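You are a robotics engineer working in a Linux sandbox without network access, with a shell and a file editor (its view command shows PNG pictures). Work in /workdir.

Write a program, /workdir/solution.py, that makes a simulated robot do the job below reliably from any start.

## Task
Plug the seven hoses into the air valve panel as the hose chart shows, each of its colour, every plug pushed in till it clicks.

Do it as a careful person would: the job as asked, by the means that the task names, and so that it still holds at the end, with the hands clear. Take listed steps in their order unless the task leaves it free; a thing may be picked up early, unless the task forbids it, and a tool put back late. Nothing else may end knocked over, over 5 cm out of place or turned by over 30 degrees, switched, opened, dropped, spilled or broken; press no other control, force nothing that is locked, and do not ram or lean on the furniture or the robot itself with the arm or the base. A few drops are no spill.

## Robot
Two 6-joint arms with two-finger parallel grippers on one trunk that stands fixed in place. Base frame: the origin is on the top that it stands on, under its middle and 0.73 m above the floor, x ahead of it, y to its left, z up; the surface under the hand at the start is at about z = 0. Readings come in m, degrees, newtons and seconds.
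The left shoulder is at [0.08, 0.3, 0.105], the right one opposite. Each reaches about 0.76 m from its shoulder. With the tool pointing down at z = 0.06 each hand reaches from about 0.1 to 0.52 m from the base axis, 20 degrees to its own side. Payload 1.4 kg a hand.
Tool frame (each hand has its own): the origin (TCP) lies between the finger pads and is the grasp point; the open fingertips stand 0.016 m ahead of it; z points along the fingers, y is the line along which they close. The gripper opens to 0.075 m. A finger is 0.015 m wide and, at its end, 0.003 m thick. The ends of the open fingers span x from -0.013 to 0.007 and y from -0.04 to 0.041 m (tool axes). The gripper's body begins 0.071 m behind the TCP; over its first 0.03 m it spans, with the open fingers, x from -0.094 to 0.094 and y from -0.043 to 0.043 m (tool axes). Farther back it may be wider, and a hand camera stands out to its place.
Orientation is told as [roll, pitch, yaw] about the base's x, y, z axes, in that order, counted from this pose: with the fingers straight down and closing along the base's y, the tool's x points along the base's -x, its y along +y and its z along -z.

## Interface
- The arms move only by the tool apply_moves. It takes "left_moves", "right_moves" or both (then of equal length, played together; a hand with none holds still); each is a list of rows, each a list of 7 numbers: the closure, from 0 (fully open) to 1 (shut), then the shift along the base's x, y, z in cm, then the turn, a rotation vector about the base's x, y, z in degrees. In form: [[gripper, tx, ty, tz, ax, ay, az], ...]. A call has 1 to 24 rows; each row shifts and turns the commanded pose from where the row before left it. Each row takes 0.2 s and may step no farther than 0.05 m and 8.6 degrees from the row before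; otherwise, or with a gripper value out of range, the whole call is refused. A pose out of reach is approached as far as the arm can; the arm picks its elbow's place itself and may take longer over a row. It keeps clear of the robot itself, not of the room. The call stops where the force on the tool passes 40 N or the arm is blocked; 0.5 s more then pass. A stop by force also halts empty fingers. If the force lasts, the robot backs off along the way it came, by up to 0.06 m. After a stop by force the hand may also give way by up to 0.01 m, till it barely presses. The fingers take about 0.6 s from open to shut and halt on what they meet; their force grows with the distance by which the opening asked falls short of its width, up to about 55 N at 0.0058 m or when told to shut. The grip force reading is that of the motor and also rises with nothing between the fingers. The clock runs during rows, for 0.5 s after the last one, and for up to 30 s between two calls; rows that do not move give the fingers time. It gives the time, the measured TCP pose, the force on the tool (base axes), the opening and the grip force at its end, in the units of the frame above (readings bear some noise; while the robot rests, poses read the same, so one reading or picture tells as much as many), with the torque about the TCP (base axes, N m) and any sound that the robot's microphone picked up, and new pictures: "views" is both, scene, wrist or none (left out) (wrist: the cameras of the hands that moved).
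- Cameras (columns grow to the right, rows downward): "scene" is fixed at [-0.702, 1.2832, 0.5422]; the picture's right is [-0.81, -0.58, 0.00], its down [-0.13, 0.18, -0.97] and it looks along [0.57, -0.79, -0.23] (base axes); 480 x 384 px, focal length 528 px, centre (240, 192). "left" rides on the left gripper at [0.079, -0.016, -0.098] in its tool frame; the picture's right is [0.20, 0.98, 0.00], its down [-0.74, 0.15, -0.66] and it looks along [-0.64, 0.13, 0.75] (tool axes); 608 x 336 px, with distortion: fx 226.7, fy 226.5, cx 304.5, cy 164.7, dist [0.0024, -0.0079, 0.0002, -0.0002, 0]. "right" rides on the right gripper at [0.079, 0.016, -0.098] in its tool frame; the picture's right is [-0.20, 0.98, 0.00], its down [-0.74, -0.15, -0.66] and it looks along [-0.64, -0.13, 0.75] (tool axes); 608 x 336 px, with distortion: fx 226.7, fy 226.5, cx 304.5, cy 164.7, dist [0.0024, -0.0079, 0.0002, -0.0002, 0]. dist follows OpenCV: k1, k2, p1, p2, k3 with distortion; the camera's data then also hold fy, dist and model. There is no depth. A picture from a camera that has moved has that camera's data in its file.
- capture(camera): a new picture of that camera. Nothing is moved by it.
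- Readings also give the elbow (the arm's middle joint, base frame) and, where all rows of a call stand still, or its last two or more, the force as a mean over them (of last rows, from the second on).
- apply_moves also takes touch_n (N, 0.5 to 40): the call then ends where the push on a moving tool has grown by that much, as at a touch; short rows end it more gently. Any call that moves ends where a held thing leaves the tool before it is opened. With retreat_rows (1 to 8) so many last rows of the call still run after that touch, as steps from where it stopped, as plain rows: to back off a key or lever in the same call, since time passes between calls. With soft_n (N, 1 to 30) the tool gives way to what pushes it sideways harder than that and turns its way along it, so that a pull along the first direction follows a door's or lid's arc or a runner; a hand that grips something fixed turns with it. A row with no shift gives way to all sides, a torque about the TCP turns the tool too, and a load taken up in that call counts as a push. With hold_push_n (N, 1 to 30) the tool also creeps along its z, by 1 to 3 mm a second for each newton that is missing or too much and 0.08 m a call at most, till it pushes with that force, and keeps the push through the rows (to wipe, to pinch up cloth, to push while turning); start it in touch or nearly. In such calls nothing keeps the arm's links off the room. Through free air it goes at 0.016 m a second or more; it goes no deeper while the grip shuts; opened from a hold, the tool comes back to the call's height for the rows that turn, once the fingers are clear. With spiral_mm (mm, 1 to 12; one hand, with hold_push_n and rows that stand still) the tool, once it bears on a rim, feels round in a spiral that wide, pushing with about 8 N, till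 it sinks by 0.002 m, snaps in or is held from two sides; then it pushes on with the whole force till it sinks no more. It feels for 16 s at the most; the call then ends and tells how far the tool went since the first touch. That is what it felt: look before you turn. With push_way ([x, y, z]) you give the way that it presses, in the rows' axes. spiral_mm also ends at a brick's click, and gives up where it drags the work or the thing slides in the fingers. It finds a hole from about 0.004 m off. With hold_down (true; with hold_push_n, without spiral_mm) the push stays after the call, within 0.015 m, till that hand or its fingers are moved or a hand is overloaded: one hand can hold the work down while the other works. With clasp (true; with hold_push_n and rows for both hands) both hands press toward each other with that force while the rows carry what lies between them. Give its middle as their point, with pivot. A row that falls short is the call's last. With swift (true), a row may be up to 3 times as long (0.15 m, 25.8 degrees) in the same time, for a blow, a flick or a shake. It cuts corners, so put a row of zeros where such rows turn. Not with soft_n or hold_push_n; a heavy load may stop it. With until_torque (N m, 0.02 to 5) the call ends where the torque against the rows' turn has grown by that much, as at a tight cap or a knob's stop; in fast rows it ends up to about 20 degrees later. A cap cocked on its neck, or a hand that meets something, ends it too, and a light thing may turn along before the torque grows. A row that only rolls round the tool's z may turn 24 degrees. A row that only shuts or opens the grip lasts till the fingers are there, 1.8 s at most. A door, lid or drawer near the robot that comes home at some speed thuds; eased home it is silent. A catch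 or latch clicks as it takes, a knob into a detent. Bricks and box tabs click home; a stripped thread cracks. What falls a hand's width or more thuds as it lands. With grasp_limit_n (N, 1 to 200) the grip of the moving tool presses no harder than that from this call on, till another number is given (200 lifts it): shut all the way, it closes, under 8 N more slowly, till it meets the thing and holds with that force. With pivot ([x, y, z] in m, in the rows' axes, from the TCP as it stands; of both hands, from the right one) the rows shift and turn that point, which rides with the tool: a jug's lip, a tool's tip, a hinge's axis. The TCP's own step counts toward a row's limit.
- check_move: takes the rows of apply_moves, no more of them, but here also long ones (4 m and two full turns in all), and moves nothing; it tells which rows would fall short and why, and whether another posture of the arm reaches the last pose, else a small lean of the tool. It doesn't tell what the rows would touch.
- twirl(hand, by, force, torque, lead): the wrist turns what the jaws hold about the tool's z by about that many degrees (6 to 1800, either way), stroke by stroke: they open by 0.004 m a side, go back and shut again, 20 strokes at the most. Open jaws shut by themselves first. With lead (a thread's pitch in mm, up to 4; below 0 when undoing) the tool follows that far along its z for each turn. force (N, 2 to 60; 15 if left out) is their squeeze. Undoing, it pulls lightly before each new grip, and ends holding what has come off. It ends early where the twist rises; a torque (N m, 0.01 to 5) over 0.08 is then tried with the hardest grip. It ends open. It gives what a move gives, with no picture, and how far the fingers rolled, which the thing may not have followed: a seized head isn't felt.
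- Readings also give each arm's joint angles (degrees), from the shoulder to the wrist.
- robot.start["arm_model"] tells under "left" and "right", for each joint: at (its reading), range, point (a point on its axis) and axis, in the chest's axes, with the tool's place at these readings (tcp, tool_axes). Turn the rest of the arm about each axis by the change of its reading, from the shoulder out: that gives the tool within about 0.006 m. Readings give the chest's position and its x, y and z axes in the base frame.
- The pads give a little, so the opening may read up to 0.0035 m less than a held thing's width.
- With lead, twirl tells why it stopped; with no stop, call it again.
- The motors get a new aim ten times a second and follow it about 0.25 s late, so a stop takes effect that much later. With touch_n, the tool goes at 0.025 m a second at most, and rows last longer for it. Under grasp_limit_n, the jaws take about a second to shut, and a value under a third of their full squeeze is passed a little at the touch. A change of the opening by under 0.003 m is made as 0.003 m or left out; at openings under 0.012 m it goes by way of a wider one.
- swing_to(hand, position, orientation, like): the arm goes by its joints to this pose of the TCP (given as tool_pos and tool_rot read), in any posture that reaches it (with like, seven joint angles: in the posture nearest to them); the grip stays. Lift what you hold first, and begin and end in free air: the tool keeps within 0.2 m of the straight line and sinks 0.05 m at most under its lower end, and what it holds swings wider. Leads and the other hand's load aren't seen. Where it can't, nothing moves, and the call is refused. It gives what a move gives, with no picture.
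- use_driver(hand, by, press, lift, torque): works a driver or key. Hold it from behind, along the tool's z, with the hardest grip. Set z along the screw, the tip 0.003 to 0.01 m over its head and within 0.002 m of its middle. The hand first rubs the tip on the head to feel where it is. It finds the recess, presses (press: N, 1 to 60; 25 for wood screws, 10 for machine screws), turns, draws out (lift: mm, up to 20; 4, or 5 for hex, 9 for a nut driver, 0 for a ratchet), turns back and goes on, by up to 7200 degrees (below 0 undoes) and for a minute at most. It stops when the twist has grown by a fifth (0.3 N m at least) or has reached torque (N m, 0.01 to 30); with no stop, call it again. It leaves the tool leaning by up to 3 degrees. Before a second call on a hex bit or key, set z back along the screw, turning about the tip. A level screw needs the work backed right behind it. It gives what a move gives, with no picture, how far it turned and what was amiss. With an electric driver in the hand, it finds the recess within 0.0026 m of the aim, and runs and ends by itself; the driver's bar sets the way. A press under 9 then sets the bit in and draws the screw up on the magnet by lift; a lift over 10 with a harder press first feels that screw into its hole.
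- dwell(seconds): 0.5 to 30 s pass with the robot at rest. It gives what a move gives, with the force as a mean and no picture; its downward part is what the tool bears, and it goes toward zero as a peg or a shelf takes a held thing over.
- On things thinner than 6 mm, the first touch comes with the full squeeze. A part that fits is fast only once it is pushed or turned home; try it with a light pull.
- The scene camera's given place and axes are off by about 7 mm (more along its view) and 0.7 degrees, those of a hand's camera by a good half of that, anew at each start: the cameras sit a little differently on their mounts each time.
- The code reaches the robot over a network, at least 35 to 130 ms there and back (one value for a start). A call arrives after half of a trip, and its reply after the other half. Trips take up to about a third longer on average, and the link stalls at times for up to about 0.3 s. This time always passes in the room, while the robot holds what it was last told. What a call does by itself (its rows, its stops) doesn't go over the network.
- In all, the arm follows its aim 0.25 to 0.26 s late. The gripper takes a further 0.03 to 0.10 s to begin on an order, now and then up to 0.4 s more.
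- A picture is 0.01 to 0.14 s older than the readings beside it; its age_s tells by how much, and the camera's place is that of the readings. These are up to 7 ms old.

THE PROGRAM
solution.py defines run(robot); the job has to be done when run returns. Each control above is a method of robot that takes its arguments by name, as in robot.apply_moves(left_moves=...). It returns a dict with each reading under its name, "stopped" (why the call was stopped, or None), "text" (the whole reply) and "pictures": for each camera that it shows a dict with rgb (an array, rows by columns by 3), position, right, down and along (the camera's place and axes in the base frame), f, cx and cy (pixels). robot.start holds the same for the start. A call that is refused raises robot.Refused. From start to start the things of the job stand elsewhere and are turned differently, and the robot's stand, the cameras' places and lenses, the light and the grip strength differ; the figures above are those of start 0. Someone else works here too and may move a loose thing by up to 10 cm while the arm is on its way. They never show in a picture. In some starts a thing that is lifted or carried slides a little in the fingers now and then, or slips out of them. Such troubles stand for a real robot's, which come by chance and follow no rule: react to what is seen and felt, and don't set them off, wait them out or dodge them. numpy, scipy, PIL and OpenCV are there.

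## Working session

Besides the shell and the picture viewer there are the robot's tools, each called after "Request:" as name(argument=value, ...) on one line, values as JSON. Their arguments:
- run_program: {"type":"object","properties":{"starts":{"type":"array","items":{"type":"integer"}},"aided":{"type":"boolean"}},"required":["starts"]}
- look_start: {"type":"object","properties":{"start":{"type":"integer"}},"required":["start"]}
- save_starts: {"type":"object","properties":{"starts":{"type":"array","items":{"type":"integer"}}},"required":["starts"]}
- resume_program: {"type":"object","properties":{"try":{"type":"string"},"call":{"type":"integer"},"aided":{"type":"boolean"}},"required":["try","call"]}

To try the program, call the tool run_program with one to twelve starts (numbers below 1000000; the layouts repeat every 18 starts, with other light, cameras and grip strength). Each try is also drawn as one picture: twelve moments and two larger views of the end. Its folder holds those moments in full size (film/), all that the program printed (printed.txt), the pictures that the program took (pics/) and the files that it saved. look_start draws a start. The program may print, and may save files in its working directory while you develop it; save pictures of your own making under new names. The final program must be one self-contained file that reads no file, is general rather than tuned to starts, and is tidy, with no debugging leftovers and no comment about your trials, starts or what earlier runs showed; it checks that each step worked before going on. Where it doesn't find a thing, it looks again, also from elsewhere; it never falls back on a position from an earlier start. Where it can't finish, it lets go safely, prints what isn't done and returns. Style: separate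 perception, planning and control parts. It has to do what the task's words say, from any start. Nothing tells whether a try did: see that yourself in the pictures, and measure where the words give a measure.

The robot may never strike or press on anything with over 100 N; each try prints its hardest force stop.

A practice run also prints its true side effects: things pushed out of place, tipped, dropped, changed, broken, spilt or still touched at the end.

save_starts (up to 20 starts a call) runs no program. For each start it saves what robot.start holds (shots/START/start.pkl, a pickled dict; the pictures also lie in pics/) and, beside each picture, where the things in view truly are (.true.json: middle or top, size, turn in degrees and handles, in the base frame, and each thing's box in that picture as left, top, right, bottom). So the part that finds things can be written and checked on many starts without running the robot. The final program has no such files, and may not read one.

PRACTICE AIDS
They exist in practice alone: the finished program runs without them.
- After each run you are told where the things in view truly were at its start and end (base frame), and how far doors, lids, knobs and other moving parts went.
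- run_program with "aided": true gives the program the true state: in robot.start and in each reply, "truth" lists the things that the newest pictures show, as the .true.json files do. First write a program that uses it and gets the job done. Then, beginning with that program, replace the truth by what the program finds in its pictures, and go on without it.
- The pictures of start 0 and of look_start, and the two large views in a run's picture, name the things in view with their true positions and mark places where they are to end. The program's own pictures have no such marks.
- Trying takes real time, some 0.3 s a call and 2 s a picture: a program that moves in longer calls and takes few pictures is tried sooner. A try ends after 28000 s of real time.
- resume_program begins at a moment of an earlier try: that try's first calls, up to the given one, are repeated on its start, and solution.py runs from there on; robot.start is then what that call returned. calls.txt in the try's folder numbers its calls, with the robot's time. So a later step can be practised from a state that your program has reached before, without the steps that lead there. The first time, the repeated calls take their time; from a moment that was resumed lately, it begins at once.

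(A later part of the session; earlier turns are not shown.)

```bash
cd /workdir; cut -c1-150 runs/025_start16/dev.txt | grep -v "travel\|STOP stopped in row [0-9]* (.*asked\|nudge\|press from"
```

```text
[6] find_panel -> 2 views [307.  267.8  36.3] (22.3s)
[8] survey -> [4, 3, 5] dot True (8.5s)
[8] plug_in ==== ('blue', [1, 4], None, 0.0) sim 17 real 31 pics 3
[8]  take left blue [108. 483.   7.] ax[ 5.  -8.7 -0.1] sc 0.97 | p[11.5  0.  10.5] phi 0 along -11.0 | tool [102. 493.  17.] h 120 lean 2
[10]   find_again -> True blue [108. 483.   7.] ax[ 5.  -8.7 -0.1] sc 0.97 drop 0.0 err [  1.6  -1.7 -46.2] | truth d[ 7.  6. -0.] tilt 90 (est 89) (2
[13]   find_again -> True blue [110. 480.   6.] ax[ 5.  -8.7 -0.2] sc 0.97 drop 3.6 err [ 2.1 -0.6 -2.9] | truth d[ 5.  9. -0.] tilt 90 (est 89) 
[15]  take -> p[12.6 -0.   9.9] phi 0 along -12.1 w 11.7 (23.1s)
[15]  stand_up [-97. 162.] sense -1 slope 25 end 80
[17]   look moved [0. 0. 0.]
[17]   measure_held -> p[9.6 0.  9.8] phi 0 along -9.1 w 11.7 | truth d[ 4.  2. -1.] tilt 66 (est 65) 
[23]   look moved [0. 0. 0.]
[23]   measure_held -> p[ 2.8  0.6 20.2] phi 77 along -10.0 w 11.7 | truth d[5. 3. 1.] tilt 4 (est 3) 
[23]  insert 1 [231. 307.  72.] h 87 lean 13
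[25]   look moved [-0.4 -0.1  1.2]
[25]   measure_held -> p[ 2.9  0.7 20.3] phi 76 along -10.1 w 11.7 | truth d[1. 3. 1.] tilt 1 (est 1) 
[27]    hover -> tip [-4.   0.1  5.9] off [-5.  0.] (7.4s)
[29]    see_pressed -> flex [0.7 0.4 0.6] rot [-0.2 -0.1 -0. ] F [-1.4 -0.5  1.8] (1.6s)
[29]    measure_held -> p[ 4.2  0.5 18.3] phi 77 along -8.5 w 11.7 | truth d[ 2.  5. -0.] tilt 2 (est 2) 
[29]   gauge -> tip [-3.9 -0.9 -0.6] F [-1.4 -0.5  1.8] (16.1s)
[31]   hover -> tip [-1.   0.9  5. ] off [0. 0.] (4.0s)
[32]   look moved [ 0.9 -0.7  0.5]
[32]   measure_held -> p[ 4.3  0.4 18.4] phi 77 along -8.5 w 11.7 | truth d[ 2.  4. -1.] tilt 3 (est 3) 
[33]   hover -> tip [-0.2  0.1  2.1] off [0. 0.] (4.1s)
[34]   press -> tip [ 1.6  0.6 -0.4] F [ 0.7 -0.6 12.5] w 11.7 (5.8s)
[35]   see_pressed -> flex [-0.1  0.1  0.5] rot [-0.1  0.  -0.1] F [ 0.7 -0.6 12.5] (1.7s)
[35]   TRUE tip [1.5 0.7 0.1] tilt [-3.9 -0.3] | truth d[ 1.  4. -1.] tilt 4 (est 4)
[37]   hover -> tip [-0.8 -0.3  2.4] off [0. 0.] (4.4s)
[38]   look moved [0.1 0.5 0.1]
[38]   measure_held -> p[ 4.3  0.3 18.3] phi 77 along -8.5 w 11.7 | truth d[ 1.  4. -1.] tilt 4 (est 5) 
[39]   hover -> tip [-0.3  0.3  2. ] off [0. 0.] (3.9s)
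[40]   press -> tip [ 1.7  0.6 -0.5] F [ 0.4  1.2 11. ] w 11.7 (6.4s)
[41]   see_pressed -> flex [-0.6  0.5  0.7] rot [-0.1  0.1  0.1] F [ 0.4  1.2 11. ] (1.6s)
[41]   TRUE tip [1.1 1.1 0.2] tilt [-4.5  0. ] | truth d[ 1.  5. -1.] tilt 4 (est 5)
[43]   hover -> tip [-1.1  1.5  3.1] off [0.  1.3] (3.9s)
[44]   look moved [ 0.5 -0.4  0. ]
[44]   measure_held -> p[ 4.3  0.3 18.3] phi 77 along -8.5 w 11.7 | truth d[ 1.  5. -1.] tilt 5 (est 5) 
[45]   hover -> tip [-0.1  1.5  2.5] off [0.  1.3] (3.5s)
[46]   press -> tip [ 1.8  1.6 -0.6] F [ 1.6 -0.8 12.2] w 11.7 (5.3s)
[47]   see_pressed -> flex [-0.7 -0.2  0.8] rot [-0.2  0.1 -0.2] F [ 1.6 -0.8 12.2] (1.7s)
[47]   TRUE tip [1.1 1.4 0.2] tilt [-4.7  0.1] | truth d[ 1.  4. -1.] tilt 5 (est 5)
[49]   hover -> tip [-0.8 -2.   2.6] off [-0.  -1.3] (4.4s)
[50]   look moved [-0.1  0.7  0. ]
[50]   measure_held -> p[ 4.3  0.4 18.3] phi 77 along -8.5 w 11.7 | truth d[ 1.  5. -1.] tilt 5 (est 5) 
[54]   hover -> tip [ 0.  -1.2  2.5] off [-0.  -1.3] (14.3s)
[55]   press -> tip [ 0.5 -0.5 -4.1] F [0.8 0.2 7.8] w 11.7 (5.7s)
[56]   see_pressed -> flex [-0.5 -0.1  0.6] rot [-0.1  0.1  0.1] F [0.8 0.2 7.8] (1.6s)
[56]   TRUE tip [-0.  -0.6 -3.5] tilt [-5.1  0.6] | truth d[ 1.  5. -1.] tilt 5 (est 5)
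[57]   press -> tip [ -3.2  -0.7 -11.1] F [ 0.9  0.6 27.4] w 11.7 (5.0s)
[58]   see_pressed -> flex [2.9 0.2 4.4] rot [-0.1 -0.8  0.1] F [ 0.9  0.6 27.4] (1.7s)
[58]   TRUE tip [-0.3 -0.6 -6.7] tilt [-5.1  0.7] | truth d[ 2.  5. -1.] tilt 5 (est 5)
[59]   press -> tip [ -3.4  -0.9 -12. ] F [ 0.4  0.2 32. ] w 11.7 (4.1s)
[60]   see_pressed -> flex [3.  0.3 4.7] rot [-0.  -0.9 -0. ] F [ 0.4  0.2 32. ] (1.8s)
[60]   TRUE tip [-0.3 -0.6 -7.4] tilt [-4.8  0.8] | truth d[ 2.  5. -0.] tilt 5 (est 5)
[62]   TROUBLE insert the plug did not click in socket 1
[62] put_back 
[66] plug_in ==== ('yellow', [7, 8], None, 0.0) sim 90 real 292 pics 19
[66]  take left yellow [342.   0.   6.] ax[-1.3  9.9 -0. ] sc 0.98 | p[11.5  0.  10.5] phi 0 along -11.0 | tool [344. -11.  17.] h -83 lean 3
[69]   find_again -> True yellow [343.  -2.   7.] ax[-1.   9.9 -0.1] sc 0.98 drop 0.0 err [  4.7  -4.1 -45.5] | truth d[-3.  1. -0.] tilt 90 (est 90) 
[72]   find_again -> True yellow [343.  -2.   6.] ax[-1.1  9.9 -0.1] sc 0.98 drop 0.8 err [-1.9 -0.7 -0.2] | truth d[-3.  1. -0.] tilt 90 (est 90) 
[74]  take -> p[11.  -0.  10.1] phi 0 along -10.5 w 11.7 (32.1s)
[74]  stand_up [  20. -162.] sense -1 slope 25 end 80
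[76]   look moved [0. 0. 0.]
[76]   measure_held -> p[ 8.   0.  10.1] phi 0 along -7.5 w 11.7 | truth d[-2.  3. -1.] tilt 65 (est 65) 
[82]   look moved [0.5 1.  0.1]
[82]   measure_held -> p[ 3.7  0.3 17.9] phi 67 along -8.0 w 11.8 | truth d[-4.  0. -1.] tilt 13 (est 14) 
[82]  insert 7 [329. 136.  70.] h -124 lean 23
[84]   look moved [-0.9 -0.4  0.4]
[84]   measure_held -> p[ 3.6  0.5 18.8] phi 70 along -8.9 w 11.8 | truth d[-3.  1.  1.] tilt 1 (est 3) 
[86]    hover -> tip [ 5.  -2.5  5. ] off [ 4.3 -2.5] (6.4s)
[88]    see_pressed -> flex [ 0.3 -0.   0.1] rot [ 0.2 -0.1  0. ] F [-0.6  0.3  1.5] (1.6s)
[88]    measure_held -> p[ 4.4  0.3 17.5] phi 70 along -7.9 w 11.8 | truth d[-3.  0. -1.] tilt 1 (est 3) 
[88]   gauge -> tip [ 5.  -1.1 -0.1] F [-0.6  0.3  1.5] (14.2s)
[91]   hover -> tip [-0.5 -0.6  2.3] off [ 0. -0.] (6.7s)
[92]   look moved [1.4 0.6 0.2]
[92]   measure_held -> p[ 4.4  0.3 17.5] phi 70 along -8.0 w 11.8 | truth d[-3.  0. -0.] tilt 1 (est 2) 
[96]   hover -> tip [0.5 0.  2.1] off [ 0. -0.] (9.6s)
[97]   press -> tip [ 2.9 -2.1 -0.5] F [1.9 0.7 9. ] w 11.8 (4.8s)
[98]   see_pressed -> flex [-0.5  0.7  0.6] rot [0.1 0.1 0.1] F [1.9 0.7 9. ] (1.6s)
[98]   TRUE tip [ 2.4 -1.4  0.1] tilt [-1.3 -1.2] | truth d[-3.  1. -1.] tilt 0 (est 2)
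[100]   hover -> tip [0.  0.8 3.9] off [ 0. -0.] (3.5s)
[101]   look moved [-0.2 -0.8  0.2]
[101]   measure_held -> p[ 4.4  0.3 17.5] phi 70 along -8.0 w 11.8 | truth d[-4.  0. -1.] tilt 0 (est 2) 
[104]   hover -> tip [0.1 0.  1.2] off [ 0. -0.] (8.4s)
[105]   press -> tip [ 2.3 -1.4 -0.4] F [ 0.8  1.  10.8] w 11.8 (4.5s)
[106]   see_pressed -> flex [-1.1  0.2  0.5] rot [ 0.2  0.1 -0.2] F [ 0.8  1.  10.8] (1.8s)
[106]   TRUE tip [ 1.1 -1.2  0.1] tilt [-1.7 -1. ] | truth d[-3.  1. -1.] tilt 1 (est 2)
[109]   hover -> tip [-0.6 -0.6  3.8] off [-0.7 -1.1] (6.7s)
[110]   look moved [ 0.3  0.7 -0.8]
[110]   measure_held -> p[ 4.4  0.4 17.6] phi 69 along -8.0 w 11.8 | truth d[-4.  0. -1.] tilt 1 (est 2) 
[115]   hover -> tip [-0.6 -1.8  1.5] off [-0.7 -1.1] (12.4s)
[116]   press -> tip [ 0.4 -2.2 -1.2] F [ 1.2 -0.8 10.4] w 11.8 (4.9s)
[117]   see_pressed -> flex [-0.8  0.2  1.3] rot [0.1 0.1 0. ] F [ 1.2 -0.8 10.4] (1.9s)
[117]   TRUE tip [-0.4 -2.1  0. ] tilt [-1.3  0. ] | truth d[-4.  1. -1.] tilt 1 (est 1)
[120]   hover -> tip [2.1 1.1 4.7] off [0.7 1.1] (7.0s)
[121]   look moved [-1.  -0.8  0.2]
[121]   measure_held -> p[ 4.5  0.3 17.5] phi 70 along -8.0 w 11.8 | truth d[-4.  0. -1.] tilt 1 (est 2) 
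[126]   hover -> tip [0.5 1.9 0.9] off [0.7 1.1] (15.5s)
[127]   press -> tip [ 4.9 -0.3 -1.2] F [ 1.  -1.2  7.8] w 11.8 (6.0s)
[128]   see_pressed -> flex [-0.4 -0.3  1.2] rot [ 0.1 -0.  -0.2] F [ 1.  -1.2  7.8] (1.7s)
[128]   TRUE tip [ 4.5 -0.6 -0. ] tilt [-0.8 -1.3] | truth d[-3.  1. -1.] tilt 0 (est 2)
[130]   hover -> tip [-0.2 -0.8  5.2] off [ 0. -0.] (3.7s)
[131]   look moved [ 1.3  0.9 -0.2]
[131]   measure_held -> p[ 4.5  0.4 17.6] phi 69 along -8.1 w 11.8 | truth d[-3.  1. -1.] tilt 1 (est 1) 
[134]   hover -> tip [-0.3 -0.3  1.3] off [ 0. -0.] (10.0s)
[135]   press -> tip [ 3.8 -3.  -1.1] F [2.2 0.  9.8] w 11.8 (5.9s)
[136]   see_pressed -> flex [-0.9  1.1  1.1] rot [0.2 0.1 0.1] F [2.2 0.  9.8] (1.9s)
[136]   TRUE tip [ 2.9 -1.8 -0. ] tilt [-0.3 -1.2] | truth d[-4.  1. -1.] tilt 1 (est 1)
[138]   hover -> tip [ 2.  -0.4  3.5] off [ 1.1 -0.7] (3.5s)
[139]   look moved [-0.8 -1.1  0.7]
[139]   measure_held -> p[ 4.5  0.4 17.6] phi 70 along -8.1 w 11.8 | truth d[-4.  1. -1.] tilt 1 (est 2) 
[143]   hover -> tip [ 1.2 -0.6  1.9] off [ 1.1 -0.7] (11.5s)
[144]   press -> tip [ 3.  -1.4 -1. ] F [1.8 0.  8.7] w 11.8 (5.2s)
[145]   see_pressed -> flex [-0.8  0.5  1. ] rot [ 0.2  0.1 -0. ] F [1.8 0.  8.7] (1.6s)
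[145]   TRUE tip [ 2.2 -0.9  0. ] tilt [-1.3 -1.6] | truth d[-3. -0. -1.] tilt 1 (est 2)
[147]   hover -> tip [-1.9  1.   2.9] off [-1.1  0.7] (3.4s)
[148]   look moved [ 0.2 -0.1 -0.2]
[148]   measure_held -> p[ 4.5  0.4 17.6] phi 70 along -8.0 w 11.8 | truth d[-3.  0. -0.] tilt 1 (est 2) 
[153]   hover -> tip [-1.   1.   2.5] off [-1.1  0.7] (12.3s)
[154]   press -> tip [ 2.4 -0.9 -1.1] F [0.1 0.2 8. ] w 11.8 (5.7s)
[155]   see_pressed -> flex [-1.   0.2  1. ] rot [ 0.2  0.1 -0. ] F [0.1 0.2 8. ] (1.7s)
[155]   TRUE tip [ 1.4 -0.7 -0.1] tilt [-0.2 -3.1] | truth d[-3.  0. -0.] tilt 2 (est 3)
[157]   hover -> tip [-1.  -2.3  4.2] off [-1.3 -2.3] (2.3s)
[158]   look moved [ 0.2  1.3 -0.5]
[158]   measure_held -> p[ 4.5  0.3 17.6] phi 70 along -8.0 w 11.8 | truth d[-3.  0. -0.] tilt 2 (est 3) 
[163]   hover -> tip [-1.2 -2.7  1.9] off [-1.3 -2.3] (15.4s)
[164]   press -> tip [-0.7 -3.1 -1.2] F [1.4 0.1 9.9] w 11.8 (4.9s)
[165]   see_pressed -> flex [-0.2  0.2  1.3] rot [0. 0. 0.] F [1.4 0.1 9.9] (1.7s)
[165]   TRUE tip [-0.9 -2.9  0. ] tilt [-0.5 -2.6] | truth d[-4.  1. -1.] tilt 1 (est 3)
[168]   hover -> tip [2.3 2.8 4.5] off [1.3 2.3] (6.0s)
[169]   look moved [-1.  -1.1  0.4]
[169]   measure_held -> p[ 4.4  0.2 17.6] phi 69 along -8.0 w 11.8 | truth d[-4. -0. -1.] tilt 2 (est 3) 
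[174]   hover -> tip [2.  1.9 1.5] off [1.3 2.3] (13.1s)
[175]   press -> tip [ 4.1  0.7 -0.9] F [1.6 0.5 9. ] w 11.8 (3.7s)
[176]   see_pressed -> flex [-0.3  0.1  1. ] rot [ 0.2 -0.  -0.1] F [1.6 0.5 9. ] 
[176]   TRUE tip [3.8 0.8 0. ] tilt [-0.3 -3.4] | truth d[-3.  1. -1.] tilt 2 (est 3)
[176]   TROUBLE insert the mouth of socket 7 was not found
[176] put_back 
[180] plug_in ==== ('blue', [3, 6], None, 0.0) sim 223 real 692 pics 43
[180]  take left blue [262.  47.   6.] ax[ 4.4  9.  -0. ] sc 0.98 | p[11.5  0.  10.5] phi 0 along -11.0 | tool [258.  36.  17.] h -116 lean 3
[182]   find_again -> True blue [264.  43.   6.] ax[ 4.4  9.  -0.1] sc 0.98 drop 0.0 err [  2.   -4.3 -42.1] | truth d[-3.  4.  1.] tilt 87 (est 90) 
[185]   find_again -> True blue [264.  46.   6.] ax[ 4.3  9.  -0.2] sc 0.98 drop 2.6 err [ 0.8  0.5 -2. ] | truth d[-3.  2.  1.] tilt 87 (est 89) (1.6
[187]  take -> p[11.7  0.  10. ] phi 1 along -11.1 w 11.7 (20.5s)
[187]  stand_up [ -74. -162.] sense -1 slope 25 end 80
[189]   look moved [0. 0. 0.]
[189]   measure_held -> p[9.7 0.  9.9] phi 1 along -9.1 w 11.7 | truth d[-3.  5. -3.] tilt 64 (est 65) 
[195]   look moved [ 0.5  0.5 -0.9]
[195]   measure_held -> p[ 4.9  0.6 19.4] phi 64 along -9.9 w 11.7 | truth d[-3.  4.  0.] tilt 14 (est 16) 
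[195]  insert 3 [232. 220.  71.] h 58 lean 26
[198]   look moved [-0.8  0.7  0. ]
[198]   measure_held -> p[ 4.8  0.8 19.4] phi 64 along -9.9 w 11.7 | truth d[-1.  2.  1.] tilt 3 (est 1) 
[199]    hover -> tip [-5.1  3.   3.7] off [-4.3  2.5] (3.5s)
[201]    see_pressed -> flex [ 1.1 -0.2 -0.1] rot [ 0.1 -0.2  0.2] F [0.1 0.4 1.5] (1.5s)
[201]    measure_held -> p[ 6.1  0.5 17. ] phi 66 along -8.2 w 11.7 | truth d[ 1.  5. -1.] tilt 5 (est 4) 
[201]   gauge -> tip [-5.5  1.8  0.1] F [0.1 0.4 1.5] (11.2s)
[203]   hover -> tip [-1.   0.2  3.9] off [0. 0.] (3.1s)
[204]   look moved [ 1.4 -0.8  0.1]
[204]   measure_held -> p[ 6.1  0.5 17. ] phi 66 along -8.2 w 11.7 | truth d[ 0.  4. -1.] tilt 5 (est 4) 
[206]   hover -> tip [-0.   0.3  1.1] off [0. 0.] (5.4s)
[207]   press -> tip [ 2.2 -1.5 -0.4] F [-0.3 -2.4 11.3] w 11.7 (5.4s)
[208]   see_pressed -> flex [-0.6  0.9  0.3] rot [ 0.2  0.1 -0. ] F [-0.3 -2.4 11.3] 
[208]   TRUE tip [ 1.6 -0.6 -0. ] tilt [-2.   4.6] | truth d[ 0.  4. -0.] tilt 6 (est 5)
[210]   hover -> tip [-1.1 -0.1  2.9] off [0. 0.] (3.1s)
[211]   look moved [0.4 0.8 0. ]
[211]   measure_held -> p[ 6.1  0.4 17. ] phi 66 along -8.2 w 11.7 | truth d[ 0.  4. -0.] tilt 6 (est 5) 
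[216]   hover -> tip [-0.1 -0.6  2.3] off [0. 0.] (16.0s)
[217]   press -> tip [ 0.1 -2.  -4.5] F [ 0.3 -1.2  7.6] w 11.7 (6.4s)
[218]   see_pressed -> flex [-0.4  1.3  0.7] rot [0.2 0.2 0.2] F [ 0.3 -1.2  7.6] (1.9s)
[218]   TRUE tip [-0.3 -0.7 -3.8] tilt [-2.3  4.9] | truth d[ 0.  5. -1.] tilt 6 (est 5)
[219]   press -> tip [ -3.2  -1.7 -11. ] F [ 0.5 -2.5 26.9] w 11.7 (6.0s)
[220]   see_pressed -> flex [2.8 1.4 4.5] rot [ 0.1 -0.9  0.1] F [ 0.5 -2.5 26.9] (1.6s)
[220]   TRUE tip [-0.5 -0.4 -6.5] tilt [-2.   4.8] | truth d[ 0.  4. -0.] tilt 6 (est 5)
[221]   press -> tip [ -3.5  -1.5 -12.2] F [-0.3 -0.9 32.5] w 11.7 (3.8s)
[222]   see_pressed -> flex [3.  1.1 5.4] rot [ 0.2 -0.9 -0. ] F [-0.3 -0.9 32.5] (1.6s)
[222]   TRUE tip [-0.5 -0.4 -6.8] tilt [-2.   4.8] | truth d[ 0.  4. -1.] tilt 6 (est 5)
[224]   TROUBLE insert the plug did not click in socket 3
[224] put_back 
[229] stopped by harness
[229] END sim 292 real 903 pics 55
```

```bash
cd /workdir; ls; wc -l src/*.py dev/*.py; ls runs | tail -20; cat dev/mk.sh; cat src/a_model.py src/b_geometry.py
```

```text
dev
pics
runs
shots
solution.py
src
start0
v
    83 src/a_model.py
   248 src/b_geometry.py
   335 src/c_track.py
   344 src/d_plug.py
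   142 src/e_world.py
   302 src/f_plan.py
   111 src/g_arm.py
   237 src/h_hand.py
   251 src/i_job.py
    48 dev/ba.py
    21 dev/ba2.py
    30 dev/ba3.py
    71 dev/ba4.py
    42 dev/base.py
    22 dev/cam.py
    20 dev/e1.py
    26 dev/e2.py
    26 dev/e3.py
    26 dev/e_fric.py
    10 dev/e_lean.py
     8 dev/ed.py
    41 dev/err1.py
    60 dev/fing.py
    13 dev/fr.py
    38 dev/harness.py
    37 dev/kin.py
    50 dev/lib.py
    14 dev/map.py
    11 dev/t1.py
    20 dev/t10.py
    10 dev/t11.py
    10 dev/t12.py
     8 dev/t13.py
    22 dev/t14.py
    29 dev/t15.py
    12 dev/t16.py
    18 dev/t17.py
    20 dev/t2.py
     9 dev/t3.py
    15 dev/t4.py
    20 dev/t5.py
    16 dev/t6.py
    16 dev/t7.py
    20 dev/t8.py
    27 dev/t9.py
    10 dev/tab.py
   119 dev/trace.py
    42 dev/x1.py
    16 dev/x10.py
    24 dev/x11.py
    11 dev/x12.py
    13 dev/x13.py
    21 dev/x2.py
    16 dev/x3.py
    17 dev/x4.py
    13 dev/x5.py
    33 dev/x6.py
    35 dev/x7.py
    19 dev/x8.py
    22 dev/x9.py
    55 dev/xlib.py
  3405 total
020_start5
020_start6
020_start7
020_start8
020_start9
021_start13
021_start14
021_start15
021_start17
022_start2
023_start0
023_start10
023_start16
023_start2
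024_start2
024_start5
025_start0
025_start10
025_start16
025_start2
#!/bin/bash
# mk.sh LIMIT [run call] : build solution.py with the tracer
cd /workdir; cat src/*.py dev/trace.py > solution.py
if [ -n "$2" ]; then echo "LIMIT=$1; RESUME=('$2',$3)" >> solution.py; else echo "LIMIT=$1; RESUME=None" >> solution.py; fi
python3 -c "import ast;ast.parse(open('/workdir/solution.py').read())"; python3 -m pyflakes src/../solution.py 2>/dev/null | grep undefined
"""Plugs the seven air hoses into the valve panel as the hose chart shows.

Parts: the known shapes, geometry, perception, planning, control and the job.
Lengths are in metres, joint angles in degrees, other angles in radians.
"""
import copy
import functools
import itertools
import math
from dataclasses import dataclass

import cv2
import numpy as np
from scipy.ndimage import map_coordinates
from scipy.spatial import cKDTree
from scipy.spatial.transform import Rotation

# ======================================================================================
# Known shapes
# ======================================================================================

MM = 0.001
UP = np.array([0.0, 0.0, 1.0])
SIDES = ("left", "right")

# The hose chart: each hose's colour and sockets, from the back of the panel to its front and
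# with the outer socket first, so that finished hoses are least in the way.
CHART = (("red", 12, 14), ("red", 13, 11), ("yellow", 5, 10), ("yellow", 7, 8),
         ("blue", 2, 9), ("blue", 1, 4), ("blue", 3, 6))
COLOURS = ("red", "yellow", "blue")
HOSE_LENGTHS = {"red": 0.26, "yellow": 0.32, "blue": 0.22}
PLUG_SPACING = 0.045

# The panel in its own frame: x towards the chart, y to the left, z up from the table.
PLATE_TOP, BLOCK_TOP, COLLAR_MID, COLLAR_TOP = 0.0074, 0.0338, 0.0385, 0.0397
COLLAR_RING, COLLAR_ROUND = 0.00662, 0.00107
SOCKETS = {n: np.array(xy) * MM for n, xy in {
    1: (-82, 42), 2: (-82, 0), 3: (-82, -42), 4: (-35, 135), 5: (10, 135), 6: (-35, -135),
    7: (10, -135), 8: (-2, 66), 9: (-20, 0), 10: (-2, -66), 11: (24, 22), 12: (24, -22),
    13: (95, 125), 14: (95, -5)}.items()}
BUTTONS = np.array([(-79, 132), (-79, -132)]) * MM
PLATE = np.array([-118.0, 131.6, -174.8, 174.8]) * MM
BLOCKS = np.array([(-104.9, 27.8, 100.2, 162.2), (-104.9, 27.8, -162.2, -100.2),
                   (-42.9, 45.8, -89.6, 89.6), (-104.9, -52.3, -67.6, 67.6),
                   (71.7, 117.4, 95.3, 144.5), (71.7, 117.4, -24.5, 24.5)]) * MM
# Cylinder, piston rod and brass valve as boxes (x0, x1, y0, y1, z0, z1).
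FITTINGS = np.array([(81, 108, 24, 96, 0, 33), (91, 98, -78, -24, 0, 24),
                     (80, 109, -130, -72, 0, 36), (44, 140, -130, -105, 0, 34)]) * MM
# Outer walls of the blocks that can stand a plug upright: two ends and the inward direction.
WALLS = np.array([(-104.9, -60, -104.9, 60, 0), (-104.9, 108, -104.9, 154, 0), (-104.9, -154, -104.9, -108, 0),
                  (-97, 162.2, 20, 162.2, -90), (-97, -162.2, 20, -162.2, 90),
                  (80, 144.5, 109, 144.5, -90)]) * [MM, MM, MM, MM, math.pi / 180]

# The chart's stand, measured from the green dot on it: the dot's height, the foot's distance
# in front of it, the left and right ends, the top, and how far the face leans back.
DOT_HEIGHT, CHART_FOOT, CHART_LEFT, CHART_RIGHT, CHART_TOP, CHART_LEAN = 0.054, 0.032, 0.05, 0.372, 0.27, 0.52

# The plug along its axis, from the middle of the eight-sided body towards the stem.
BODY_HALF, BODY_FLAT, STEM_END, STEM_RADIUS = 0.012, 0.0065, 0.026, 0.003
BODY_RINGS = ((0.006, BODY_HALF), (BODY_FLAT, 0.0115), (BODY_FLAT, -0.0115), (0.006, -BODY_HALF))
CONE_END, CONE_RADII, HOSE_RADIUS, RIM_RADIUS, STEM_BEVEL = -0.020, (0.005, 0.0033), 0.002, 0.0054, 0.0015
OCTAGON = np.array([(math.cos(a), math.sin(a), 0.0) for a in np.radians(np.arange(22.5, 360, 45))]) / 0.9239

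# Outline of the two fingers as the left camera sees them (tool frame, fingers shut).
# The right gripper is the mirror image.
FINGER_OUTLINES = (
    np.array([(-46.9, -1.2, -42.3), (-11.2, -0.1, 13.7), (6.8, 0.3, 16.2), (7.0, -2.6, 14.2),
              (7.2, -7.2, -12.1), (9.1, -23.7, -55.3), (9.2, -23.7, -63.0),
              (-10.4, -23.3, -63.4)]) * MM,
    np.array([(-44.6, 0.6, -37.3), (-5.5, 0.3, 14.7), (7.2, 0.3, 14.8), (7.2, 3.0, 14.5),
              (7.2, 7.8, -11.9), (7.9, 22.7, -49.5), (8.2, 22.5, -71.7)]) * MM)
FULL_OPENING, PICK_OPENING, FINGERTIP = 0.075, 0.03, 0.0155
# Where the pads hold a plug (tool frame), and the places on its axis for a hold by its end or middle.
PAD, END_HOLD, MIDDLE_HOLD = np.array([0.0005, 0.0, 0.0105]), -0.011, -0.005
# The angles in the tool at which a plug can be pushed into a socket.
UPRIGHT = np.radians((50, 112))
# A finger in steps from its tip (x0, thickness, z0, z1), and the rest of the left hand as boxes.
FINGER_STEPS = np.array([(-8, 4, 9, 15.5), (-16, 6, -1, 9), (-25, 8, -13, -1), (-35, 14, -27, -13),
                         (-47, 20, -42, -27), (-60, 24, -66, -42)]) * MM
HAND_BOXES = np.array([(-94, 10, -45, 45, -170, -66), (62, 95, -34, 2, -118, -84),
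                       (10, 62, -22, -2, -130, -105)]) * MM
# The robot's own posts on the table: x, y, radius and height.
POSTS = np.array([(0.0, 0.0, 0.055, 0.6), (0.06, 0.3, 0.05, 0.4), (0.06, -0.3, 0.05, 0.4)])


# ======================================================================================
# Geometry
# ======================================================================================

def unit(v):
    return v / np.maximum(np.linalg.norm(v, axis=-1, keepdims=True), 1e-12)


def turn(rotvec):
    return cv2.Rodrigues(np.asarray(rotvec, float))[0]


def turn_between(R_from, R_to):
    return Rotation.from_matrix(R_to @ R_from.T).as_rotvec()


def heading(angle):
    return np.array([math.cos(angle), math.sin(angle), 0.0])


def skew(v):
    return np.array([[0, -v[2], v[1]], [v[2], 0, -v[0]], [-v[1], v[0], 0]])


@dataclass
class Pose:
    p: np.ndarray
    R: np.ndarray

    def __matmul__(self, other):
        return Pose(self.p + self.R @ other.p, self.R @ other.R)

    def inverse(self):
        return Pose(-self.R.T @ self.p, self.R.T)

    def apply(self, points):
        return np.asarray(points) @ self.R.T + self.p

    def local(self, points):
        return (np.asarray(points) - self.p) @ self.R

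    def shifted(self, shift):
        return Pose(self.p + shift, self.R)

    def moved(self, twist):
        return Pose(self.p + twist[:3], turn(twist[3:]) @ self.R)

    def twist_to(self, other):
        return np.r_[other.p - self.p, turn_between(self.R, other.R)]


def box_distance(points, boxes):
    """Signed distance from each point to each box (x0, x1, y0, y1, z0, z1)."""
    gap = np.maximum(boxes[:, 0::2] - points[:, None], points[:, None] - boxes[:, 1::2])
    return np.linalg.norm(np.maximum(gap, 0), axis=2) + np.minimum(gap.max(2), 0)


def first_hit(boxes, eye, rays):
    """How many ray lengths from the eye each ray first meets one of the boxes."""
    rays = np.where(np.abs(rays) < 1e-9, 1e-9, rays)[:, None]
    near, far = (boxes[:, 0::2] - eye) / rays, (boxes[:, 1::2] - eye) / rays
    enter, leave = np.minimum(near, far).max(2), np.maximum(near, far).min(2)
    return np.where((enter < leave) & (leave > 0), enter, np.inf).min(1)


def grid(*axes):
    return np.stack(np.meshgrid(*axes, indexing="ij"), -1).reshape(-1, len(axes))


def leaning(direction, lean):
    """Tool axes with the body side towards a heading and the fingers leaning that way."""
    return turn(UP * direction) @ turn([0, -lean, 0]) @ np.diag([-1.0, 1.0, -1.0])


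def hose_curve(start, start_way, end, end_way, length):
    """Points on a smooth curve of this length that leaves each end in the given direction."""
    t = np.linspace(0, 1, 25)[:, None]
    chord = (1 - t) ** 2 * (1 + 2 * t) * start + t ** 2 * (3 - 2 * t) * end
    bulge = 3 * t * (1 - t) * ((1 - t) * start_way + t * end_way)
    curves = chord + np.linspace(0.01, length, 30)[:, None, None] * bulge
    return curves[np.abs(np.linalg.norm(np.diff(curves, axis=1), axis=2).sum(1) - length).argmin()]


def panel_boxes(filled=(), shrink=0.0):
    """Everything solid on the plate, with the plugs in the filled sockets, in the panel's frame."""
    blocks = np.c_[BLOCKS, np.zeros(len(BLOCKS)), np.full(len(BLOCKS), BLOCK_TOP)]
    posts = [(x, y, 0.014, BLOCK_TOP + 0.009) for x, y in BUTTONS] + [(*SOCKETS[n], 0.008, 0.07) for n in filled]
    posts = [(x - half, x + half, y - half, y + half, 0, top) for x, y, half, top in posts]
    return np.vstack([blocks, FITTINGS, posts]) + shrink * np.array([1, -1, 1, -1, 0, -1])


class Kinematics:
    """Closed-form model of one arm: base yaw, three pitch joints, wrist yaw and roll."""

    UPPER, FORE, BEND, WRIST, HAND, ASIDE, SHOULDER = 0.264, 0.2522, 0.2402, 0.074, 0.1662, 0.044, 0.02

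    def __init__(self, side, model, chest):
        self.sign = 1 if side == "left" else -1
        self.base = np.array(chest) + [model["point"][0][0], model["point"][0][1], model["point"][1][2]]
        self.low, self.high = np.delete(np.array(model["range"]), 2, axis=0).T

    def chain(self, q):
        """The tool's pose, and a point on each joint's axis with that axis."""
        a = np.radians(q)
        out = heading(-self.sign * a[0])
        across = np.array([-out[1], out[0], 0.0])

        def pitched(angle):
            return math.sin(angle) * out + math.cos(angle) * UP

        shoulder = self.base + self.SHOULDER * out
        elbow = shoulder + self.UPPER * pitched(a[1])
        wrist = elbow + self.FORE * pitched(a[1] + a[2] - self.BEND)
        pitch, yaw, roll = a[1] + a[2] + a[3], self.sign * (a[4] - math.pi / 2), -self.sign * a[5]
        hub = wrist + self.WRIST * pitched(pitch)
        x0 = pitched(pitch + math.pi / 2)
        z = math.cos(yaw) * pitched(pitch) + math.sin(yaw) * across
        y0 = math.cos(yaw) * across - math.sin(yaw) * pitched(pitch)
        x = math.cos(roll) * x0 + math.sin(roll) * y0
        y = math.cos(roll) * y0 - math.sin(roll) * x0
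        tool = Pose(hub + self.HAND * z + self.ASIDE * x, np.array([x, y, z]).T)
        axes = np.array([-self.sign * UP, across, across, across, -self.sign * x0, -self.sign * z])
        return tool, np.array([self.base, shoulder, elbow, wrist, hub, hub]), axes

    def forward(self, q):
        return self.chain(q)[0]

    def inverse(self, tool):
        x, z = tool.R[:, 0], tool.R[:, 2]
        hub = tool.p - self.HAND * z - self.ASIDE * x - self.base
        swing = math.atan2(hub[1], hub[0])
        out = heading(swing)
        across = np.array([-out[1], out[0], 0.0])
        pitch = math.atan2(z @ out, z[2]) % (2 * math.pi)
        yaw = math.asin(max(-1.0, min(1.0, z @ across)))
        r = math.hypot(hub[0], hub[1]) - self.SHOULDER - self.WRIST * math.sin(pitch)
        h = hub[2] - self.WRIST * math.cos(pitch)
        cos_elbow = (r * r + h * h - self.UPPER ** 2 - self.FORE ** 2) / (2 * self.UPPER * self.FORE)
        if abs(cos_elbow) >= 1:
            return None
        bend = math.acos(cos_elbow)
        lift = math.atan2(r, h) - math.atan2(self.FORE * math.sin(bend), self.UPPER + self.FORE * cos_elbow)
        x0 = math.cos(pitch) * out - math.sin(pitch) * UP
        y0 = math.cos(yaw) * across - math.sin(yaw) * (math.sin(pitch) * out + math.cos(pitch) * UP)
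        roll = math.atan2(x @ y0, x @ x0)
        elbow = bend + self.BEND
        return np.degrees([-self.sign * swing, lift, elbow, pitch - lift - elbow,
                           self.sign * yaw + math.pi / 2, -self.sign * roll])

    def margin(self, q):
        """Degrees to the nearest joint limit or to the stretched elbow."""
        return float(min((q - self.low).min(), (self.high - q).min(), q[2] - 26))

    def gravity_torques(self, q):
        tool, at, axes = self.chain(q)
        masses = ((1, 1.3, (at[1] + at[2]) / 2), (2, 1.0, (at[2] + at[3]) / 2),
                  (3, 0.45, (at[3] + at[4]) / 2), (4, 1.0, at[4] + 0.05 * tool.R[:, 2]))
        torques = np.zeros(6)
        for link, mass, centre in masses:
            lever = centre - at[:link + 1]
            torques[:link + 1] += 9.81 * mass * (lever[:, 0] * axes[:link + 1, 1]
                                                 - lever[:, 1] * axes[:link + 1, 0])
        return torques


class View:
    """One picture with the lens and the pose (right, down, along) of its camera."""

    def __init__(self, picture):
        self.rgb = np.ascontiguousarray(picture["rgb"][..., :3])
        self.grey = cv2.GaussianBlur(self.rgb.astype(np.float32).mean(2), (0, 0), 0.5)
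        u, _, vt = np.linalg.svd(np.column_stack([picture["right"], picture["down"], picture["along"]]))
        self.pose = Pose(np.array(picture["position"], float), u @ vt)
        self.focal = np.array([picture["f"], picture.get("fy", picture["f"])])
        self.centre = np.array([picture["cx"], picture["cy"]])
        self.dist = np.array(picture.get("dist", np.zeros(5)), float)
        self.size = np.array(self.grey.shape[::-1])
        self.horizon = np.full(self.grey.shape, np.inf)
        red, green, blue = cv2.GaussianBlur(self.rgb.astype(np.float32), (0, 0), 0.5).transpose(2, 0, 1)
        tints = np.array([red - 1.2 * green, green - 1.2 * blue, blue - np.maximum(red, 0.6 * green)])
        # From 0 to 1, how surely a pixel has each of the hoses' colours.
        self.colours = np.clip(tints / (np.array([red, green, blue]) + 12) / 0.42, 0, 1)

    def at(self, pose):
        other = copy.copy(self)
        other.pose = pose
        return other

    def cut_off(self, horizon):
        """This view with nothing shown beyond the given distance at each pixel."""
        other = copy.copy(self)
        other.horizon = np.minimum(self.horizon, horizon)
        return other

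    def behind(self, frame, boxes):
        """This view without what the boxes, given in that frame, hide."""
        width, height = self.size // 2
        rays = self.rays(grid(np.arange(height), np.arange(width))[:, ::-1] * 2 + 0.5) @ frame.R
        distance = first_hit(boxes, frame.local(self.pose.p), rays).reshape(height, width)
        return self.cut_off(np.kron(distance, np.ones((2, 2))) + 0.003)

    def of(self, colour):
        """This view without what hoses of the other colours hide."""
        others = np.delete(self.colours, COLOURS.index(colour), axis=0).max(0)
        return self.cut_off(np.where(others > 0.6, 0, np.inf))

    def _distortion(self, x, y):
        k1, k2, p1, p2, k3 = self.dist
        r2 = np.minimum(x * x + y * y, 4.0)
        gain = r2 * (k1 + r2 * (k2 + r2 * k3))
        return (x * gain + 2 * p1 * x * y + p2 * (r2 + 2 * x * x),
                y * gain + 2 * p2 * x * y + p1 * (r2 + 2 * y * y))

    def project(self, points):
        local = self.pose.local(points)
        depth = np.maximum(local[..., 2], 1e-3)
        x, y = np.clip(local[..., 0] / depth, -20, 20), np.clip(local[..., 1] / depth, -20, 20)
        dx, dy = self._distortion(x, y)
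        return np.stack([x + dx, y + dy], -1) * self.focal + self.centre

    def rays(self, pixels):
        seen = (np.asarray(pixels, float) - self.centre) / self.focal
        x, y = seen[..., 0], seen[..., 1]
        for _ in range(4):
            dx, dy = self._distortion(x, y)
            x, y = seen[..., 0] - dx, seen[..., 1] - dy
        return unit(np.stack([x, y, np.ones_like(x)], -1) @ self.pose.R.T)

    def on_level(self, pixels, z):
        rays = self.rays(pixels)
        return self.pose.p + rays * ((z - self.pose.p[2]) / np.minimum(rays[..., 2], -1e-3))[..., None]

    def depth(self, points):
        return self.pose.local(points)[..., 2]

    def shows(self, points, border=3):
        """Which points lie in the picture and are not known to be hidden."""
        pixels = self.project(points)
        inside = ((pixels >= border) & (pixels <= self.size - 1 - border)).all(-1)
        index = np.clip(np.rint(pixels), 0, self.size - 1).astype(int)
        near = np.linalg.norm(points - self.pose.p, axis=-1) < self.horizon[index[..., 1], index[..., 0]]
        return inside & near & (self.depth(points) > 0.02)

    def sample(self, image, points):
        pixels = self.project(points)
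        return map_coordinates(image, [pixels[..., 1], pixels[..., 0]], order=1, mode="nearest")
```

```bash
cd /workdir; cat src/g_arm.py
```

```text
# ======================================================================================
# Control
# ======================================================================================

def read_pose(reply, side):
    R = Rotation.from_euler("xyz", reply[side + "_tool_rot"], degrees=True).as_matrix()
    return Pose(np.array(reply[side + "_tool_pos"]), R @ np.diag([-1.0, 1.0, -1.0]))


def line(start, end, step=0.03, angle=0.11):
    """Poses on the straight way to the end, without the start."""
    twist = start.twist_to(end)
    count = max(1, math.ceil(np.linalg.norm(twist[:3]) / step), math.ceil(np.linalg.norm(twist[3:]) / angle))
    return [start.moved(twist * k / count) for k in range(1, count + 1)]


class Arm:
    """Moves one tool to true poses; each joint is led by as much as its friction holds it back."""

    FRICTION = np.array([0.39, 0.88, 0.92, 0.72, 0.53, 0.54])
    STIFFNESS = np.radians([80.0, 80.0, 80.0, 10.0, 10.0, 10.0])

    def __init__(self, robot, side, calibration):
        self.robot, self.side, self.calibration = robot, side, calibration
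        self.kinematics = calibration.kinematics[side]
        self.lead, self.load, self.closure, self.clicks = np.zeros(6), np.zeros(6), 0.0, 0
        self._read(robot.start)
        self.goal = self.q

    def _read(self, reply):
        self.reply = reply
        self.q = self.kinematics.inverse(read_pose(reply, self.side))
        self.width = reply[self.side + "_grip_width"]
        self.force = np.array(reply[self.side + "_contact_force"])
        self.clicks += "snap" in reply["text"] or "click" in reply["text"]
        self.calibration.arm_moved(self.side, self.q)

    @property
    def tool(self):
        return self.calibration.tool(self.side, self.q)

    def _rows(self, path, loads, eagerness):
        """Rows that lead the joints along a path, with the aim and the lead that they end on."""
        rows, lead, last = [], self.lead, self.goal
        aim = self.kinematics.forward(last + lead + self.load)
        for q, load in zip(path, loads):
            lead = np.clip(lead + eagerness * (q - last), -self.FRICTION, self.FRICTION)
            last = q
            for pose in line(aim, self.kinematics.forward(q + lead + load), 0.048, 0.145):
                twist = aim.twist_to(pose)
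                rows.append([self.closure, *(twist[:3] * 100), *np.degrees(twist[3:])])
                aim = pose
        return rows, lead

    def load_for(self, q, point, force):
        """How far the joints' aims must lie ahead for the tool to press with a force at a point."""
        _, at, axes = self.kinematics.chain(q)
        return np.cross(axes, point - at) @ force / self.STIFFNESS

    def send(self, rows, **options):
        moves = {self.side + "_moves": [[float(v) for v in row] for row in rows]}
        self._read(self.robot.apply_moves(**moves, **options))
        return self.reply

    def still(self, count=1):
        return [[self.closure, 0, 0, 0, 0, 0, 0]] * count

    def follow(self, path, loads=None, rest=2, touching=False, eagerness=8, **options):
        """Runs through joint readings; returns why it was stopped, or None.

        In free air it starts from where the arm is; in touch, from where it was last aimed.
        """
        if not touching:
            self.goal = self.q
        loads = [np.zeros(6)] * len(path) if loads is None else loads
        rows, self.lead = self._rows(path, loads, eagerness)
        rows += self.still(rest)
        self.goal, self.load = path[-1], loads[-1]
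        for first in range(0, len(rows), 24):
            stopped = self.send(rows[first:first + 24], **options)["stopped"]
            if stopped:
                self.goal, self.load = self.q, np.zeros(6)
                if "now the measured one" in stopped:
                    self.lead = np.zeros(6)
                return stopped
        return None

    def nudge(self, point, twist):
        """Shifts a point of the tool and turns it a little, with as few joints reversing as can be."""
        _, at, axes = self.kinematics.chain(self.q)
        weights = np.array([1, 1, 0.5, 0.02, 0.02, 0.005])
        effect = math.pi / 180 * weights[:, None] * np.vstack([np.cross(axes, point - at).T, axes.T])
        doubt, options = (effect ** 2).sum(0), []
        for used in grid(*[(0, 1)] * 6):
            step = np.linalg.solve((effect * used).T @ (effect * used) + np.diag(0.06 * doubt),
                                   (effect * used).T @ (weights * twist))
            turning = np.abs(np.sign(step) - self.lead / self.FRICTION) * used
            options.append((((effect @ step - weights * twist) ** 2).sum()
                            + doubt @ (0.06 * step ** 2 + 0.014 * turning ** 2 + 0.001 * used), step * used))
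        self.follow([self.q + min(options, key=lambda option: option[0])[1]], rest=1, eagerness=1e4)

    def grip(self, opening, force=200):
        self.closure = 1 - opening / FULL_OPENING
        self.send(self.still(), grasp_limit_n=force)

    def picture(self):
        """What the hand's camera shows past the gripper, posed in the tool frame."""
        view = View(self.robot.capture(camera=self.side)["pictures"][self.side]).at(self.calibration.mount(self.side))
        return view.cut_off(gripper_horizon(view, self.side, self.width))
```

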